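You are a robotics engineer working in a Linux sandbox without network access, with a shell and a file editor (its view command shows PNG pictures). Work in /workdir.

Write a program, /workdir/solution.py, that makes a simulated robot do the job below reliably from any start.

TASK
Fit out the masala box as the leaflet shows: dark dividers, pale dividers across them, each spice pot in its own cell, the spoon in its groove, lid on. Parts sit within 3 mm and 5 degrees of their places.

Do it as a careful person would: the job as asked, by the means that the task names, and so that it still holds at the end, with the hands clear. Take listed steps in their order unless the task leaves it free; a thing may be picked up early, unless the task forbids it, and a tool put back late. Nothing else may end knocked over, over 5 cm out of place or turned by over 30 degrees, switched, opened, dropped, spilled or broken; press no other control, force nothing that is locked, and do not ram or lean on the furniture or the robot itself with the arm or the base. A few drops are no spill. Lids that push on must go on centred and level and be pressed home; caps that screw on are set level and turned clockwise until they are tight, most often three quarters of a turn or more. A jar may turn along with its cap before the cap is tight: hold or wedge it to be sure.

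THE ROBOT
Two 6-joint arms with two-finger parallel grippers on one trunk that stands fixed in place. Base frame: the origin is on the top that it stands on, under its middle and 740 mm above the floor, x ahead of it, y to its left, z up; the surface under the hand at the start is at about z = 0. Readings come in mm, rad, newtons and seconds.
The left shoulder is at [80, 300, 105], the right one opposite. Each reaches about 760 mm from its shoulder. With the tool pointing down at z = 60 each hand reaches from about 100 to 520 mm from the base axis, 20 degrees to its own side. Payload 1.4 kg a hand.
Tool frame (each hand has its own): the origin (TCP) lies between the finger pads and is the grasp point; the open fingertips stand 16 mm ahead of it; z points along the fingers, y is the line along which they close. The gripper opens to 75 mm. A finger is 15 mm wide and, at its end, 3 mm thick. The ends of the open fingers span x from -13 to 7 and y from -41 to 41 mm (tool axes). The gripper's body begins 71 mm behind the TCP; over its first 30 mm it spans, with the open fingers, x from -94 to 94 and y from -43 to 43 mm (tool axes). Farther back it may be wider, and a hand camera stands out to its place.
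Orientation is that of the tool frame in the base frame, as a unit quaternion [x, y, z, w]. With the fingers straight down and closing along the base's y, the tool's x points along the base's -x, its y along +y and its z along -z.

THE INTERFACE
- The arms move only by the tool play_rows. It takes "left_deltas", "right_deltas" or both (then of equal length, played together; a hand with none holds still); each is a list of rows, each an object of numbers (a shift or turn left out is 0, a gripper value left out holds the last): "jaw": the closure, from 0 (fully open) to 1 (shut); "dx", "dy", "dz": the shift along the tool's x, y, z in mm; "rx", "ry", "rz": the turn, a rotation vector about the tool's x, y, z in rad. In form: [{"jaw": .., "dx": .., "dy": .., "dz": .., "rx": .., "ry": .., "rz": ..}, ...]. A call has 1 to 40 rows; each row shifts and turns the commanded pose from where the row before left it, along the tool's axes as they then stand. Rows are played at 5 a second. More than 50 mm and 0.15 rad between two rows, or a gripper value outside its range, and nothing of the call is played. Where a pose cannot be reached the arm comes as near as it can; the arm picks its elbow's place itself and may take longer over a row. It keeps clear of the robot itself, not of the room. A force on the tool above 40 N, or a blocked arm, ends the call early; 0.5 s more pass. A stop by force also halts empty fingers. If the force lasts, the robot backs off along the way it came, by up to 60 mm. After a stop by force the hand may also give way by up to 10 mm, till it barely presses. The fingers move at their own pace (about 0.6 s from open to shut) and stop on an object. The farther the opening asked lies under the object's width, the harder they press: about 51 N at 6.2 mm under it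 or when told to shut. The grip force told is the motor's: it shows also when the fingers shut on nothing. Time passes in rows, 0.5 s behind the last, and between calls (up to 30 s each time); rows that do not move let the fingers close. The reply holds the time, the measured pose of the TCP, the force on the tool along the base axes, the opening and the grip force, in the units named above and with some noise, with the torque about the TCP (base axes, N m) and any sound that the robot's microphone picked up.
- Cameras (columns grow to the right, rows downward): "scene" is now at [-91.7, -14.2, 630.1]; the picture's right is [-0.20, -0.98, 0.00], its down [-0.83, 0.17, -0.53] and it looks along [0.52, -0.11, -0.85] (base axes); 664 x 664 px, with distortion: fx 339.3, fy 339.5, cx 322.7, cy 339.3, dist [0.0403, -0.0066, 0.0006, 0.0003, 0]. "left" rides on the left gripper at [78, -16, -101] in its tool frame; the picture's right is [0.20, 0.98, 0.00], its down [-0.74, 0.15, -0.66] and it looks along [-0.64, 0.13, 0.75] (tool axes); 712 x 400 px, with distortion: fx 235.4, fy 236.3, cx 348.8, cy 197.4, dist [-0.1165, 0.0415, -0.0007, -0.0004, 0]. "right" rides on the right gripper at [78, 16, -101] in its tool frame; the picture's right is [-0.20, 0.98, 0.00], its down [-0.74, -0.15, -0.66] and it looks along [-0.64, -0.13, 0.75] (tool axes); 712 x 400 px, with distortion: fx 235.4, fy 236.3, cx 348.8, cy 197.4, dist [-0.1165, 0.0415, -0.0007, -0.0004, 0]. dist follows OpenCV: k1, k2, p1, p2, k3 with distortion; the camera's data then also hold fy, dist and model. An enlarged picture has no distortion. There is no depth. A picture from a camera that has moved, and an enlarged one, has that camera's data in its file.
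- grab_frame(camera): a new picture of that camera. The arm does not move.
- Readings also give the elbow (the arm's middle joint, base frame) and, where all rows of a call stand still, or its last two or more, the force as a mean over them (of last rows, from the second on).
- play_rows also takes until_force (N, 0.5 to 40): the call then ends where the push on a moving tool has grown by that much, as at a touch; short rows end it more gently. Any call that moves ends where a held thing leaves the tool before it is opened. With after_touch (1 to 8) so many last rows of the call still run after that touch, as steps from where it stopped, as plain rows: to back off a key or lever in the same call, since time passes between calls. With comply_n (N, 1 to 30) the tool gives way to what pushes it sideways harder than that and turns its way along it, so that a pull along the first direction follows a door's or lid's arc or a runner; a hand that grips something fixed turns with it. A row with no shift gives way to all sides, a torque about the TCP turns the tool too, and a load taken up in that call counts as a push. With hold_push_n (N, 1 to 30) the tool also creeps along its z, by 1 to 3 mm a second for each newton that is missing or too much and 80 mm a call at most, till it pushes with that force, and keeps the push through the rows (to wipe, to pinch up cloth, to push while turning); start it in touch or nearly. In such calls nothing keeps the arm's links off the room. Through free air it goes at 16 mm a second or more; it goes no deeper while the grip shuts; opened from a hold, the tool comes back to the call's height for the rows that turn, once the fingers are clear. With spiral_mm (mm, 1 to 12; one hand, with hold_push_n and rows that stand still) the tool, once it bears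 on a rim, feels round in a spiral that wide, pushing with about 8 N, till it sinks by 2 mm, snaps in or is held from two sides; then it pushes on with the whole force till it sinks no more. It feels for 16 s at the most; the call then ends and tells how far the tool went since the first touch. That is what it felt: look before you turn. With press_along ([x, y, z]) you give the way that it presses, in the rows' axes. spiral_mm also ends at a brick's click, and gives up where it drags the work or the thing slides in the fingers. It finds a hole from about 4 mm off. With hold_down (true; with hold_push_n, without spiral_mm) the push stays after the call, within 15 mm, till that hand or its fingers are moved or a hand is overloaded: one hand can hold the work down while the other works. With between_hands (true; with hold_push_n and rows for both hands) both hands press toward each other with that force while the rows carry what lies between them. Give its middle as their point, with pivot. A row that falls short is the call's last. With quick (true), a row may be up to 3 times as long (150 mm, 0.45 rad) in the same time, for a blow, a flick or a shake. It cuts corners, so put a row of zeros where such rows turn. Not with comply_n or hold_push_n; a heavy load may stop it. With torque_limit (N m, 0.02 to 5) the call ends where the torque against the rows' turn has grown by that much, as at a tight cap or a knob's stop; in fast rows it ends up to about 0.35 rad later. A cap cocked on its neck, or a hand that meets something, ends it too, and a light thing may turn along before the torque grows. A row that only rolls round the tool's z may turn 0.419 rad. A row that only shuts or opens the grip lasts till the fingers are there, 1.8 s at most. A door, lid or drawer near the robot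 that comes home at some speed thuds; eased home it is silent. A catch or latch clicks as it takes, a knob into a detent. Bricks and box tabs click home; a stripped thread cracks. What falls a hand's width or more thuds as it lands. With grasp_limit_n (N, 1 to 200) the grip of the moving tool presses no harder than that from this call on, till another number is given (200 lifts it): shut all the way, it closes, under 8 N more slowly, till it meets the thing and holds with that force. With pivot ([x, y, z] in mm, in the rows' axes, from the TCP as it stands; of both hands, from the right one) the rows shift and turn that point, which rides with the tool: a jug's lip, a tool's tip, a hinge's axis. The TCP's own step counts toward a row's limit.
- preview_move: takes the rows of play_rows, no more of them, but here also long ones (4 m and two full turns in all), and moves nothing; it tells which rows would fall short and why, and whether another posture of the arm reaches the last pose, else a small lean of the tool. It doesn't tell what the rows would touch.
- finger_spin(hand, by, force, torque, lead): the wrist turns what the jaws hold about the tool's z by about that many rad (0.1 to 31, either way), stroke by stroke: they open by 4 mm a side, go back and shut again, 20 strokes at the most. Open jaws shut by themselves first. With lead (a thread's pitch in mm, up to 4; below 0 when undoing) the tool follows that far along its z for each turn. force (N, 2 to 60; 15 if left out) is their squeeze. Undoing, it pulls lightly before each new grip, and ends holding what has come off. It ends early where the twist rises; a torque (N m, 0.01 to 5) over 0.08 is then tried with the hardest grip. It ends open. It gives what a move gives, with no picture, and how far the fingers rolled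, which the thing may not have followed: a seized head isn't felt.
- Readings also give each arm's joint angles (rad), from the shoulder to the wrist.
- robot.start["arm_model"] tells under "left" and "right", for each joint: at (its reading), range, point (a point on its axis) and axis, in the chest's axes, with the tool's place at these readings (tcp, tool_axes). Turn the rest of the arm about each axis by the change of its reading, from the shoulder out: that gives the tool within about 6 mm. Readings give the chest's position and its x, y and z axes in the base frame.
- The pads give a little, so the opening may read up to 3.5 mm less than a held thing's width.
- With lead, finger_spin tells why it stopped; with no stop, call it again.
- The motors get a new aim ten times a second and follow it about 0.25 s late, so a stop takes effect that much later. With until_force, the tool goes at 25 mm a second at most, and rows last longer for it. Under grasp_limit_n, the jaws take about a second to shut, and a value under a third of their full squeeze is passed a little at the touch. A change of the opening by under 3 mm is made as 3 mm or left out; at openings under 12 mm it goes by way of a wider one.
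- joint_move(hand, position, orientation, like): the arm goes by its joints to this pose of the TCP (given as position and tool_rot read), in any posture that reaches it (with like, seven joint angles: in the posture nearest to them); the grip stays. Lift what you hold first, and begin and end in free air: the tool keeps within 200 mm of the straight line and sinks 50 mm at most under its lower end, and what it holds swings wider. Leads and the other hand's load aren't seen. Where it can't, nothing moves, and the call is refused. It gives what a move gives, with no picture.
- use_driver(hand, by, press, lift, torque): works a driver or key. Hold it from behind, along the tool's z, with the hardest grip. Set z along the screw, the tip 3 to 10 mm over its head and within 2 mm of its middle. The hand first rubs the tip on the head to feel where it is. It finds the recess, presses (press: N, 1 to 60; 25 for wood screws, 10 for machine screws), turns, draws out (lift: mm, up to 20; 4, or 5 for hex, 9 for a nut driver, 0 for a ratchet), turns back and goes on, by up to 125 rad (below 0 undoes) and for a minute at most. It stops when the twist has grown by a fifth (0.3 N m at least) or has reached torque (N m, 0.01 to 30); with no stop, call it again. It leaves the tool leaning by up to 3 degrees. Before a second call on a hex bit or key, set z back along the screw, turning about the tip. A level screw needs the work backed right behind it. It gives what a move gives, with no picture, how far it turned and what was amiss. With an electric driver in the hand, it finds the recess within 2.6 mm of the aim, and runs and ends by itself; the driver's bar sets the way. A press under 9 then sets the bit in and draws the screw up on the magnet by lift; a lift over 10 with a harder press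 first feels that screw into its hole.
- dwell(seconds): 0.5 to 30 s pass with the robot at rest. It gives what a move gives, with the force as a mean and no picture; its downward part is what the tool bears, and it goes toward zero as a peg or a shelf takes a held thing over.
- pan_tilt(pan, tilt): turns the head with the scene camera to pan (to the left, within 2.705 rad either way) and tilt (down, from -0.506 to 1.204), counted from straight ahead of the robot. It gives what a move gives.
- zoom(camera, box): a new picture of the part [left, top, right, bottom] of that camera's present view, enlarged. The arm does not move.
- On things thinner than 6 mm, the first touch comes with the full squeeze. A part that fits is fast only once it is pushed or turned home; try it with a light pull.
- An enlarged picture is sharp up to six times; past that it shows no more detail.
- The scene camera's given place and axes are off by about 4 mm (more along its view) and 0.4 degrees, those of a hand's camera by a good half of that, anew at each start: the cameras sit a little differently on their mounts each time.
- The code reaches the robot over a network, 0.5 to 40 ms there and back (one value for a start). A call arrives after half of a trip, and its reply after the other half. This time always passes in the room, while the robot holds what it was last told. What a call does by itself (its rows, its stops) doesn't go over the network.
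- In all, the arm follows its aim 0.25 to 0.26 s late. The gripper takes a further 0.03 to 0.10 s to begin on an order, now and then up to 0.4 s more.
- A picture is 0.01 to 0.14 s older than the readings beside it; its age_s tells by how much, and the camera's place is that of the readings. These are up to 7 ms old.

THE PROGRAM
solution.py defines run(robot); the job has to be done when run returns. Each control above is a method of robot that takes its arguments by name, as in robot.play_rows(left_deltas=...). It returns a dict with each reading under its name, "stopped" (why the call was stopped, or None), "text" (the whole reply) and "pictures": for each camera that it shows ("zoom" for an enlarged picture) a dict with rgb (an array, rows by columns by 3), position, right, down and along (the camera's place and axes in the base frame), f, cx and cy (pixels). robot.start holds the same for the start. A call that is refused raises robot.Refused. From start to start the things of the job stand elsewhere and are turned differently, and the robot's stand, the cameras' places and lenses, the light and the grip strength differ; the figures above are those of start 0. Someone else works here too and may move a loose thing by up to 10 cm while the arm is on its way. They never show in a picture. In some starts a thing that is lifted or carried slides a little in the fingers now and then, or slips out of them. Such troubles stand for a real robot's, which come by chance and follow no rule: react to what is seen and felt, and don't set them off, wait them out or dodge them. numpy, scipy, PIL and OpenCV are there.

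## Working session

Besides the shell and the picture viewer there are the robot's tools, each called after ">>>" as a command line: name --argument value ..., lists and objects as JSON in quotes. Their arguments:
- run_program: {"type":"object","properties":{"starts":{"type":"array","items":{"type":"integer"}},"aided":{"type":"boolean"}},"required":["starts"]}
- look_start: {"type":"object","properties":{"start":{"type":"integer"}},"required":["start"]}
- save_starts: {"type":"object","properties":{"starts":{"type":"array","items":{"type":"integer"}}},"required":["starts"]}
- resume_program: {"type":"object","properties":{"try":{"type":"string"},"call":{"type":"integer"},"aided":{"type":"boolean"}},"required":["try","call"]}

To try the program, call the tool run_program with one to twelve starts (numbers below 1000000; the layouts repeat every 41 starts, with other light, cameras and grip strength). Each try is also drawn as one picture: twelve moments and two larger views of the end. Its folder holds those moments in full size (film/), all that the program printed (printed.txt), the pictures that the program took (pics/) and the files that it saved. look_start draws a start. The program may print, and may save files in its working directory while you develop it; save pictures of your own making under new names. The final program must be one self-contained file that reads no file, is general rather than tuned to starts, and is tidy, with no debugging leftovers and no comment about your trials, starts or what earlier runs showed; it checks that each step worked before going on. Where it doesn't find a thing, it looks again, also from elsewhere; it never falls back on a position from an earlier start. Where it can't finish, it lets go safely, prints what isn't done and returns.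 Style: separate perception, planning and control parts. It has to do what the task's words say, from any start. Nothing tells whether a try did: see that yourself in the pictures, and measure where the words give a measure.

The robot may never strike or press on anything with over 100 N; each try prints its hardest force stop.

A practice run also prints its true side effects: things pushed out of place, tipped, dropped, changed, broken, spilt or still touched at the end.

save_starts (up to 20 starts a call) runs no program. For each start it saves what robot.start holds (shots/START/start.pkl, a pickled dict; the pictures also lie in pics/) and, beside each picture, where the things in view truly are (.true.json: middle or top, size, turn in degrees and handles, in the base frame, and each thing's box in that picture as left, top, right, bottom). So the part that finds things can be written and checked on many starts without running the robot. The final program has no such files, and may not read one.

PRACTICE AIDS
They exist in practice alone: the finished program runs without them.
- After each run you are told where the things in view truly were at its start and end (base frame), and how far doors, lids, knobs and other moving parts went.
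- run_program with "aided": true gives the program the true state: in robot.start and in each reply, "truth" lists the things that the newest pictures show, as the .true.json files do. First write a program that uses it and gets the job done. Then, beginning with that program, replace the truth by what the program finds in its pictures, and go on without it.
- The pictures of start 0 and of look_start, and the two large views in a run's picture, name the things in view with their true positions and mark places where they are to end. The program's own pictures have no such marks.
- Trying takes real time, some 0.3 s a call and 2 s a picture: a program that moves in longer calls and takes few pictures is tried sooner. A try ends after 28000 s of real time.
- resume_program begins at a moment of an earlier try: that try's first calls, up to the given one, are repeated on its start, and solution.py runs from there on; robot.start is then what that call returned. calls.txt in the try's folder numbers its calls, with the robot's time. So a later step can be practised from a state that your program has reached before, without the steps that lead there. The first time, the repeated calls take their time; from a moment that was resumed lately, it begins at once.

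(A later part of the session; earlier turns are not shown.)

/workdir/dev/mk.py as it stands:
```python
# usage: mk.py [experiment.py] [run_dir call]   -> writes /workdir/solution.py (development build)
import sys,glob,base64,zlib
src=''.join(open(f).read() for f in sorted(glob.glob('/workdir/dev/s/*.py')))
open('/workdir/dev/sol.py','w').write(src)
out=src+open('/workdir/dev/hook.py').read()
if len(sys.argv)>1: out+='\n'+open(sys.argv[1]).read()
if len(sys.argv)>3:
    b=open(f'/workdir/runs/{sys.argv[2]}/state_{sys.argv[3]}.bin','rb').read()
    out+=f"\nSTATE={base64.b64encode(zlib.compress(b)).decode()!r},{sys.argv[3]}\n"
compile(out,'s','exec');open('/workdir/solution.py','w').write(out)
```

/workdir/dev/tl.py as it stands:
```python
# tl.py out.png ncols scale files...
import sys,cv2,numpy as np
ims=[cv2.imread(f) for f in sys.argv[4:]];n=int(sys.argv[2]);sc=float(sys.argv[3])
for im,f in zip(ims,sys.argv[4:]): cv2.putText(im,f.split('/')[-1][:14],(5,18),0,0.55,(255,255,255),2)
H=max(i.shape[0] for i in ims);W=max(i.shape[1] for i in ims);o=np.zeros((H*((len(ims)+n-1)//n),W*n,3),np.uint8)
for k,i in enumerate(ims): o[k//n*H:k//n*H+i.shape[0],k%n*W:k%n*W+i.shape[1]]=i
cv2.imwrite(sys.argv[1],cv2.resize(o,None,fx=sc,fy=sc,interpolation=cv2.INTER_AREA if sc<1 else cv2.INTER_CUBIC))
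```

View /workdir/dev/a.png

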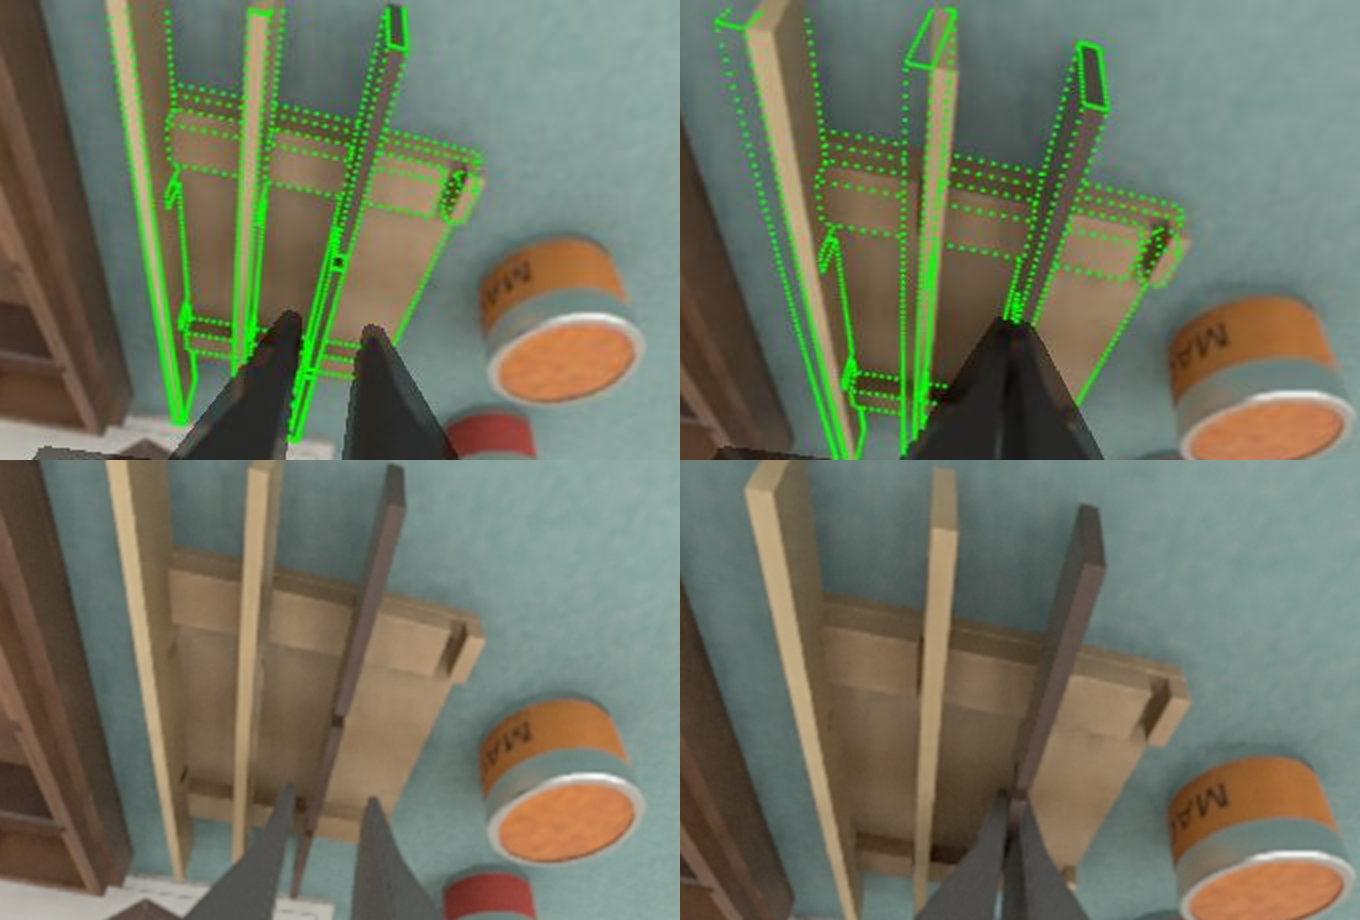

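```bash
cd /workdir/runs/014_start0; sed -n '/== checkpoint call 381/,$p' log.txt | grep -vE 'grab_frame' | cut -c1-175 | head -42; sed -n '/== checkpoint call 223/,/== checkpoint call 267/p' log.txt | grep -E 'inspect|sink|SLID' | cut -c1-150; grep -E '^   inspect' log.txt | cut -c1-70
```

```text
== checkpoint call 381 lid
>> bring lid 
>> calibrate right
>> take lid [right tilt 8 cost 1.1]
#382 t=487.5 play_rows r n=24 jaw=[0.33]  p=[ 428.8 -430.   105.1] F=[-4.6  3.4  0. ] op=50.0 g=0.1
   fit338 LID sc=0.65 n=758 moved=[-1.7 -1.3  1.2 -0.2  0.1  0.4] at=[ 427.2 -427.1    1.2   15.7    0.3]
#384 t=488.8 play_rows r n=3 jaw=[]  p=[ 428.  -432.1   87.7] F=[0.9 0.5 0.6] op=50.0 g=0.1
   fit339 LID sc=0.66 n=735 moved=[ 0.6 -0.2  0.3 -0.5  0.2 -0.2] at=[ 427.8 -427.1    0.3   15.6    0.5]
#386 t=490.4 play_rows r n=5 jaw=[]  p=[ 426.9 -432.9   58.3] F=[0.1 1.2 1. ] op=50.0 g=0.0
#387 t=491.3 play_rows r n=1 jaw=[1.0]  p=[ 427.  -432.2   57.6] F=[ 0.4 -0.6  1. ] op=20.9 g=51.0
   fit340 LID sc=0.65 n=650 moved=[-2.3 -0.   0.8 -0.5  0.3  0.1] at=[ 425.6 -427.7    0.8   15.7    0.6]
#389 t=493.1 play_rows r n=6 jaw=[]  p=[ 426.1 -431.4   92.7] F=[-0.4  0.  -4.4] op=20.9 g=51.0
>> set_down lid [right tilt 8 cost 1.1]
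#390 t=496.7 play_rows r n=15 jaw=[]  p=[ 369.2 -157.8  119.2] F=[-5.6 -2.2 -5.9] op=20.9 g=51.3
>> insert lid [right tilt 8 cost 1.1]
   fit341 LID sc=0.69 n=649 moved=[-0.9 -0.5  0.2 -0.3  0.5 -0.1] at=[ 372.5 -154.9   63.    89.2    1.2] err(rel box)=[-0.3  0.4  0.5] tilt 1
   fit342 LID sc=0.70 n=649 moved=[-0.9 -0.5  0.2 -0.3  0.6 -0.1] at=[ 372.4 -154.8   63.    89.2    1.2] err(rel box)=[-0.3  0.5  0.5] tilt 1
   fit343 BOX+14 sc=0.54 n=1500 moved=[-0.2 -0.9  0.2 -0.   0.  -0. ] at=[ 373.2 -153.6    0.2  -90.5    0.1]
   line [-1.2  0.8 38.8  0.7  1.  -0.2] beside 1.7
#392 t=498.0 play_rows r n=2 jaw=[]  p=[ 369.2 -157.5  122.5] F=[-0.1 -0.7 -4.3] op=20.9 g=51.0
   fit344 LID sc=0.68 n=650 moved=[-0.9 -0.5  0.3 -0.3  0.5 -0.1] at=[ 372.9 -154.    66.3   89.5    0.4] err(rel box)=[ 0.8 -0.2  0.8] tilt 0
   fit345 LID sc=0.68 n=650 moved=[-0.9 -0.5  0.3 -0.3  0.6 -0.1] at=[ 372.9 -153.9   66.3   89.5    0.4] err(rel box)=[ 0.8 -0.1  0.8] tilt 0
   fit346 BOX+14 sc=0.54 n=1500 moved=[-0.1  0.1  0.2 -0.   0.1 -0. ] at=[ 373.3 -153.5    0.2  -90.6    0.1]
   line [-0.4  0.5 42.1  0.2  0.4  0.1] beside 0.6
#394 t=499.9 play_rows r n=5 jaw=[]  p=[ 368.3 -158.1   98.4] F=[ 2.3  0.8 -1.8] op=20.9 g=51.5
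   fit347 LID sc=0.68 n=643 moved=[-0.9 -0.5  0.3 -0.3  0.6 -0.1] at=[ 372.1 -154.2   42.2   89.6    0.1] err(rel box)=[ 0.8 -1.7  0.7] tilt 0
   fit348 LID sc=0.68 n=643 moved=[-0.9 -0.5  0.3 -0.3  0.6 -0.1] at=[ 372.1 -154.2   42.2   89.6    0.1] err(rel box)=[ 0.8 -1.7  0.7] tilt 0
   fit349 BOX+14 sc=0.53 n=1500 moved=[ 1.4  0.1 -0.1 -0.   0.  -0.3] at=[ 373.4 -155.    -0.1  -90.9    0.1]
   line [ 0.8  1.3 18.3 -0.  -0.1  0.5] beside 2.2
#396 t=501.3 play_rows r n=2 jaw=[]  p=[ 369.7 -158.4   98. ] F=[-0.5  1.1 -2.8] op=20.9 g=51.0
   fit350 LID sc=0.70 n=649 moved=[-0.9 -0.5  0.3 -0.3  0.6 -0.1] at=[ 373.8 -154.2   41.8   89.3    0.4] err(rel box)=[ 1.2 -0.4  0.3] tilt 0
   fit351 LID sc=0.70 n=649 moved=[-0.9 -0.5  0.3 -0.3  0.6 -0.1] at=[ 373.8 -154.2   41.8   89.3    0.4] err(rel box)=[ 1.2 -0.4  0.3] tilt 0
   fit352 BOX+14 sc=0.52 n=1500 moved=[-0.3  0.2 -0.  -0.   0.1 -0.1] at=[ 373.6 -154.6   -0.   -90.9    0.1]
   line [ 0.4 -0.2 17.8 -0.3 -0.3  0.2] beside 0.9
#398 t=503.4 play_rows r n=6 jaw=[]  p=[ 370.3 -158.9   85.3] F=[ 7.   4.7 -1. ] op=20.9 g=50.9
   fit353 LID sc=0.73 n=519 moved=[-0.9 -0.6  0.4 -0.4  0.5 -0.1] at=[ 374.4 -154.8   29.2   89.     0.5] err(rel box)=[ 0.7 -0.4  0.7] tilt 1
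   fit354 LID sc=0.73 n=519 moved=[-0.9 -0.6  0.4 -0.4  0.5 -0.1] at=[ 374.4 -154.8   29.2   89.     0.5] err(rel box)=[ 0.7 -0.4  0.7] tilt 1
   fit355 BOX+14 sc=0.51 n=1500 moved=[ 0.3 -0.2 -0.5 -0.   0.   0.1] at=[ 373.4 -154.9   -0.5  -90.8    0. ]
   sink to 3: over 7.1 limit 8 off [ 0.1 -1.   5.7 -0.4 -0.3 -0.2] F [ 7.   4.7 -1. ]
#400 t=505.3 play_rows r n=5 jaw=[]  p=[ 369.9 -158.    81.1] F=[6.6 2.5 4.5] op=20.9 g=50.8
   fit356 LID sc=0.75 n=517 moved=[-1.  -0.2  0.4  0.   0.6 -0. ] at=[ 373.6 -154.2   25.    89.2    0.2] err(rel box)=[0.3 0.6 0.5] tilt 0
   fit357 LID sc=0.74 n=517 moved=[-1.  -0.2  0.4  0.   0.6 -0. ] at=[ 373.6 -154.1   25.    89.1    0.2] err(rel box)=[0.3 0.7 0.5] tilt 0
   SLID [-0.9 -1.8  2.5  1.3 -1.2  0. ]
   sink to 21: over 25.5 limit 26 off [ 0.4 -2.  24.6  1.4 -1.4 -0.2] F [-0.4  0.2  0.6]
   sink to -4: over 2.2 limit 4.0 off [ 2.4  2.1  1.6  1.1 -0.8  0.1] F [1.1 0.5 4.5]
>> inspect right white pot
   inspect white pot [ 1.8  1.8  1.9  0.7 -0.3  0. ]
   sink to 21: over 21.4 limit 26 off [-1.6 -0.  21.3 -0.   0.3 -0.2] F [-0.7  0.6  0. ]
   sink to -4: over 1.4 limit 4.0 off [-1.7  1.4  1.1  0.6  0.3 -0.2] F [1.5 1.6 4.2]
>> inspect right white pot
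   inspect white pot [-1.5  1.   1.   0.4  0.4  0. ]
   inspect dark divider [-0.  -0.1 -0.1 -0.  -0.1 -0.1]
   inspect dark divider [-0.3 -0.5 -0.1  0.2 -0.1 -0.1]
   inspect pale divider [ 0.1  0.4  1.   0.3 -0.2 -0. ]
   inspect pale divider [-0.2  0.1  0.9  0.2  0.2  0.1]
   inspect yellow pot [ 1.4 -0.1  1.2  0.3  0.1  0. ]
   inspect red pot [ 1.1  1.1  0.2  0.5 -1.2 -0. ]
   inspect green pot [ 1.2  0.4  1.5 -0.5  0.5  0. ]
   inspect black pot [-0.6 -0.7  1.  -0.1  0.7  0. ]
   inspect white pot [ 1.8  1.8  1.9  0.7 -0.3  0. ]
   inspect white pot [-1.5  1.   1.   0.4  0.4  0. ]
   inspect brown pot [-0.5 -0.1  0.9  0.1 -0.4 -0. ]
   inspect orange pot [ 2.3 -0.3  1.   1.1 -1.4  0. ]
   inspect pink pot [ 0.3  0.2  0.8  0.7 -0.1  0. ]
   inspect beige pot [ 0.7  0.1  1.5  0.7 -0.4  0. ]
   inspect spoon [-1.4  1.1 -1.   1.3 -1.4 -0.6]
   inspect lid [-0.   0.1  0.6  0.1  0.  -0.1]
```

```bash
cd /workdir/runs/014_start0; ls f*LID*.jpg | head -12 | tr '\n' ' '; a=$(sed -n '/== checkpoint call 381/,$p' log.txt | grep -B3 -m2 sink | grep -oE 'fit[0-9]+' | tail -2 | sed 's/fit//'); b=$(sed -n '/== checkpoint call 223/,$p' log.txt | grep -B2 -m1 '^   inspect' | grep -oE 'fit[0-9]+' | sed 's/fit//'); python3 /workdir/dev/tl.py /workdir/dev/a.png 2 1 $(for i in $a $b; do ls f0${i}_*; done)
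```

```text
f0008_LID.jpg f0009_LID.jpg f0010_LID.jpg f0338_LID.jpg f0339_LID.jpg f0340_LID.jpg f0342_LID.jpg f0345_LID.jpg f0348_LID.jpg f0351_LID.jpg f0354_LID.jpg f0357_LID.jpg 
```

View /workdir/dev/a.png

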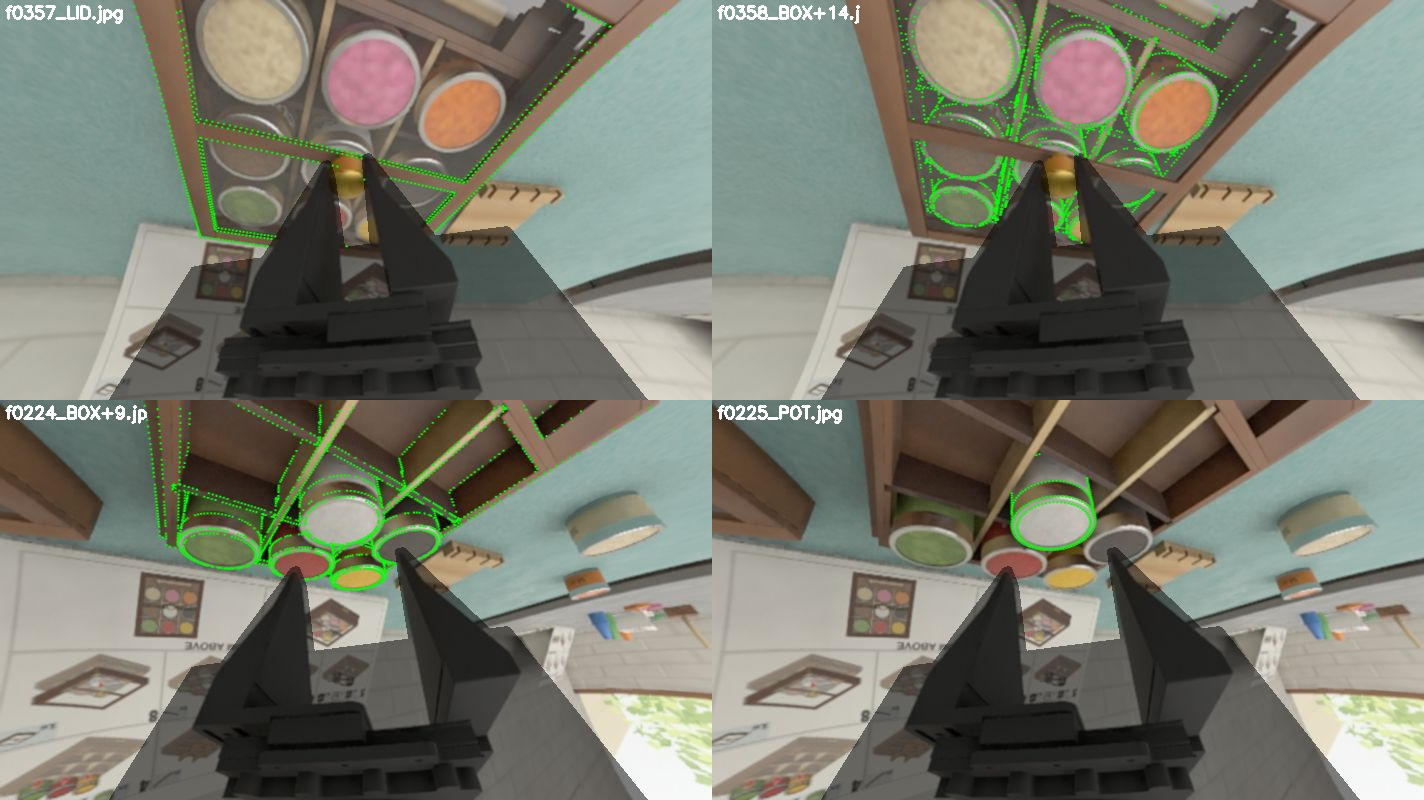

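```bash
cd /workdir && wc -l dev/s/*.py dev/hook.py dev/mk.py && ls runs | tail -20
```

```text
  202 dev/s/10_geometry.py
   72 dev/s/20_kit.py
  180 dev/s/30_arms.py
   59 dev/s/35_world.py
  222 dev/s/40_fitting.py
  131 dev/s/45_search.py
  264 dev/s/50_eyes.py
  281 dev/s/60_planning.py
  101 dev/s/70_control.py
  212 dev/s/80_job.py
  100 dev/hook.py
   10 dev/mk.py
 1834 total
008_start8
009_start0
009_start12
009_start15
009_start17
009_start2
009_start25
009_start28
009_start29
009_start35
009_start37
009_start39
009_start4
010_start8
011_start8
012_start0
012_start8
013_start0
014_start0
014_start8
```

```bash
cd /workdir && cat dev/s/10_geometry.py dev/s/20_kit.py
```

```text
"""Fits out the masala box as its leaflet shows.

Lengths are in mm and angles in rad. A pose is a 4 x 4 matrix; a small change of a pose is a
six-vector (shift, then turn) in that pose's own axes.

The file has these parts: geometry, the parts of the kit, the arms' model, perception, planning,
control, and the job itself.
"""
import itertools
from dataclasses import dataclass

import cv2
import numpy as np
from scipy.optimize import linear_sum_assignment
from scipy.spatial.transform import Rotation

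DEG = np.pi / 180
HANDS = ("left", "right")


class Trouble(Exception):
    """A step did not work out."""


# ======================================================================================
# Geometry
# ======================================================================================

def rot(vector):
    return cv2.Rodrigues(np.array(vector, float))[0]


def rx(angle):
    return rot((angle, 0, 0))


def ry(angle):
    return rot((0, angle, 0))


def rz(angle):
    return rot((0, 0, angle))


def rotvec(R):
    return Rotation.from_matrix(R).as_rotvec()


def pose(R=None, p=(0, 0, 0)):
    T = np.eye(4)
    T[:3, 3] = p
    if R is not None:
        T[:3, :3] = R
    return T


def shift(x=0.0, y=0.0, z=0.0):
    return pose(None, (x, y, z))


def flat(x, y, yaw=0.0, z=0.0):
    """The pose of something that stands upright."""
    return pose(rz(yaw), (x, y, z))


def inv(T):
    return pose(T[:3, :3].T, -T[:3, :3].T @ T[:3, 3])


def apply(T, points):
    return np.asarray(points, float) @ T[:3, :3].T + T[:3, 3]


def twist(change):
    return pose(rot(change[3:]), change[:3])


def change(A, B):
    """The six-vector that leads from pose A to pose B."""
    T = inv(A) @ B
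    return np.r_[T[:3, 3], rotvec(T[:3, :3])]


def adjoint(T):
    """Carries a six-vector from the axes of T into those that T is given in."""
    R, p = T[:3, :3], T[:3, 3]
    return np.block([[R, np.cross(p, R.T).T], [np.zeros((3, 3)), R]])


def spread(shifts, turns):
    """A covariance from standard deviations in mm and in degrees."""
    return np.diag(np.r_[np.broadcast_to(shifts, 3), np.broadcast_to(turns, 3) * DEG] ** 2)


def yaw_of(T):
    return np.arctan2(T[1, 0], T[0, 0])


def lean_of(T):
    return np.arccos(np.clip(T[2, 2], -1, 1))


def grounded(T, z=0.0):
    return flat(T[0, 3], T[1, 3], yaw_of(T), z)


def apart(A, B):
    """The level distance between two poses."""
    return np.hypot(*(A[:2, 3] - B[:2, 3]))


def between(A, B, part):
    turn = rotvec(A[:3, :3].T @ B[:3, :3])
    return pose(A[:3, :3] @ rot(turn * part), A[:3, 3] + (B[:3, 3] - A[:3, 3]) * part)


def grid(*axes):
    return np.array(list(itertools.product(*axes)), float)


def circle(radius, z, count):
    angle = np.arange(count) * 2 * np.pi / count
    return np.c_[radius * np.cos(angle), radius * np.sin(angle), np.full(count, z)]


class Shape:
    """A solid of blocks (x0, x1, y0, y1, z0, z1) and upright drums (x, y, radius, z0, z1).

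    Its outline is made of the blocks' creases, the drums' sides and the given rings (x, y, radius, z).
    """

    def __init__(self, blocks=(), drums=(), rings=(), step=3.0, fewest=1):
        blocks = np.array(blocks, float).reshape(-1, 3, 2)
        self.low, self.high = blocks.min(2), blocks.max(2)
        self.drums = np.array(drums, float).reshape(-1, 5)
        self.step = step
        edges = list(self._creases(fewest))
        for x, y, radius, z in rings:
            ring = circle(1.0, 0.0, int(2 * np.pi * radius / step))
            edges.append((ring * radius + (x, y, z), np.cross((0, 0, 1), ring)))
        self.points, self.tangents = (np.vstack(part) for part in zip(*edges))
        lows = [*self.low, *[(x - r, y - r, z0) for x, y, r, z0, _ in self.drums]]
        highs = [*self.high, *[(x + r, y + r, z1) for x, y, r, _, z1 in self.drums]]
        self.bounds = np.array([np.min(lows, 0), np.max(highs, 0)])
        self.corners = grid(*self.bounds.T)

    def _creases(self, fewest):
        axes = np.eye(3)
        for (low, high), a in itertools.product(zip(self.low, self.high), range(3)):
            u, w = (a + 1) % 3, (a + 2) % 3
            count = max(fewest, round((high[a] - low[a]) / self.step))
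            along = low[a] + (np.arange(count) + 0.5) * (high[a] - low[a]) / count
            for at_u, at_w in grid((low[u], high[u]), (low[w], high[w])):
                line = along[:, None] * axes[a] + at_u * axes[u] + at_w * axes[w]
                solid = sum(self.distance(line + 0.05 * (i * axes[u] + j * axes[w])) < 0
                            for i in (-1, 1) for j in (-1, 1))
                line = line[solid % 2 == 1]
                yield line, np.tile(axes[a], (len(line), 1))

    def outline(self, eye):
        """Points on the edges that may show from this eye, and the edges' directions there."""
        points, tangents = [self.points], [self.tangents]
        for x, y, radius, z0, z1 in self.drums:
            way = eye[:2] - (x, y)
            if np.hypot(*way) > 1.1 * radius:
                z = np.arange(z0 + self.step / 2, z1, self.step)
                for side in (-1, 1):
                    angle = np.arctan2(way[1], way[0]) + side * np.arccos(radius / np.hypot(*way))
                    points.append(grid([x + radius * np.cos(angle)], [y + radius * np.sin(angle)], z))
                    tangents.append(np.tile((0.0, 0.0, 1.0), (len(z), 1)))
        return np.vstack(points), np.vstack(tangents)

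    def hides(self, eye, points, skin=0.08):
        """Whether the solid lies between the eye and each point."""
        way = points - eye
        way[np.abs(way) < 1e-9] = 1e-9
        a = (self.low + skin - eye) / way[:, None]
        b = (self.high - skin - eye) / way[:, None]
        enter, leave = np.minimum(a, b).max(2), np.maximum(a, b).min(2)
        hidden = ((enter < leave) & (enter < 1) & (leave > 0)).any(1)
        for x, y, radius, z0, z1 in self.drums:
            off, square = eye[:2] - (x, y), (way[:, :2] ** 2).sum(1)
            middle = -way[:, :2] @ off / square
            half = np.sqrt(np.maximum(middle ** 2 - (off @ off - (radius - skin) ** 2) / square, 0))
            a, b = (z0 + skin - eye[2]) / way[:, 2], (z1 - skin - eye[2]) / way[:, 2]
            enter = np.maximum(middle - half, np.minimum(a, b))
            leave = np.minimum(middle + half, np.maximum(a, b))
            hidden |= (enter < leave) & (enter < 1) & (leave > 0)
        return hidden

    def distance(self, points):
        """How far each point lies from the solid; below zero inside it."""
        def from_gaps(gaps):
            return np.linalg.norm(np.maximum(gaps, 0), axis=-1) + np.minimum(gaps.max(-1), 0)
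        gaps = np.maximum(self.low - points[:, None], points[:, None] - self.high)
        nearest = from_gaps(gaps).min(1, initial=np.inf)
        for x, y, radius, z0, z1 in self.drums:
            gaps = np.c_[np.hypot(points[:, 0] - x, points[:, 1] - y) - radius,
                         np.maximum(z0 - points[:, 2], points[:, 2] - z1)]
            nearest = np.minimum(nearest, from_gaps(gaps))
        return nearest


# ======================================================================================
# The parts of the kit and their places, from the leaflet
#
# Each part's frame lies under its middle. The box's x runs along the groove to the right and
# its y from the groove to the back.
# ======================================================================================

FLOOR, LEDGE, RIM = 6.0, 24.0, 34.0
GRID_Y, PITCH, SLOT = 16.0, 58.0, 2.6
DIVIDER_HALF, DIVIDER_HEIGHT = 87.5, 26.0
POT_RADIUS, POT_HEIGHT = 25.0, 42.0
SPOON_REST_HEIGHT = 12.0
LEAFLET_LEAN = 30 * DEG


def unslotted(half):
    """The stretches of a wall or a divider that lie beside its two slots."""
    inner, outer = PITCH / 2 - SLOT, PITCH / 2 + SLOT
    return (-half, -outer), (-inner, inner), (outer, half)


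def box_shape():
    front, back = GRID_Y - 88, GRID_Y + 88
    blocks = [(-98, 98, -114, 114, 0, FLOOR), (-63, 63, -104, -77, FLOOR, 20),
              (-88, 88, back, 108, FLOOR, RIM), (-88, 88, -108, -104, FLOOR, RIM), (-88, 88, -77, front, FLOOR, RIM)]
    for s in (-1, 1):
        blocks += [(s * 92, s * 98, -114, 114, FLOOR, LEDGE), (-92, 92, s * 108, s * 114, FLOOR, LEDGE),
                   (s * 88, s * 92, -108, 108, FLOOR, RIM), (s * 63, s * 88, -104, -77, FLOOR, RIM)]
        blocks += [(a, b, GRID_Y + s * 85, GRID_Y + s * 88, FLOOR, RIM) for a, b in unslotted(88)]
        blocks += [(s * 85, s * 88, GRID_Y + a, GRID_Y + b, FLOOR, RIM) for a, b in unslotted(85)]
    return Shape(blocks)


def divider_shape(notches_up):
    whole, notched = ((0, 13), (13, 26)) if notches_up else ((13, 26), (0, 13))
    return Shape([(-DIVIDER_HALF, DIVIDER_HALF, -2, 2, *whole)]
                 + [(a, b, -2, 2, *notched) for a, b in unslotted(DIVIDER_HALF)], step=2.0, fewest=7)


def lid_shape():
    blocks = [(-84, 84, -5, 5, 30, 33)]
    for s in (-1, 1):
        blocks += [(s * 93, s * 98, -114, 114, 0, 30), (-93, 93, s * 109, s * 114, 0, 30),
                   (s * 84, s * 98, -114, 114, 30, 33), (-84, 84, s * 100, s * 114, 30, 33)]
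    return Shape(blocks, drums=[(0, 0, 9, 45, 55)])


BOX, LID = box_shape(), lid_shape()
DARK, PALE = divider_shape(True), divider_shape(False)
POT = Shape(drums=[(0, 0, POT_RADIUS, 0, 41)], step=2.0,
            rings=[(0, 0, 25.15, 7.3), (0, 0, 25.15, 30.1), (0, 0, 25.2, 41), (0, 0, 22.1, POT_HEIGHT)])
SPOON = Shape([(-56, 36, -4.5, 4.5, 1, 5)], drums=[(45, 0, 9, 1, 6)], step=1.5, fewest=4,
              rings=[(45, 0, 11, 6.3), (45, 0, 9.7, 6.3)])
RACK = Shape([(-55, 55, -50, 50, 0, FLOOR)]
             + [(s * 39, s * 51, y0, y1, FLOOR, 14.6) for s in (-1, 1)
                for y0, y1 in ((-50, -44.3), (-39.7, -16.3), (-11.7, 11.7), (16.3, 39.7), (44.3, 50))])
SPOON_REST = Shape([(-40, 40, -15, 15, 0, 3), (-38, -32, -14.8, 14.8, 3, 12), (32, 38, -14.8, 14.8, 3, 12)], step=3.0)
LEAFLET = Shape([(0, 1, -210, 210, 0, 300)], step=6.0)

# Where the dividers stand in their rack, and where they go in the box.
RACKED = [(kind, shift(0, y, FLOOR)) for kind, y in (("dark", 42), ("dark", 14), ("pale", -14), ("pale", -42))]
SLOTS = {"dark": [flat(0, GRID_Y + s * PITCH / 2, 0, FLOOR) for s in (1, -1)],
         "pale": [flat(s * PITCH / 2, GRID_Y, 90 * DEG, FLOOR) for s in (1, -1)]}

# The pots, row by row from the back and each row from the left.
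POT_ROWS = (("yellow", "red", "green"), ("black", "white", "brown"), ("orange", "pink", "beige"))
CELLS = {colour: shift((column - 1) * PITCH, GRID_Y + (1 - row) * PITCH, FLOOR)
         for row, colours in enumerate(POT_ROWS) for column, colour in enumerate(colours)}
GROOVE = shift(0, -90.5, 20)
LID_ON = shift(0, 0, LEDGE)
```

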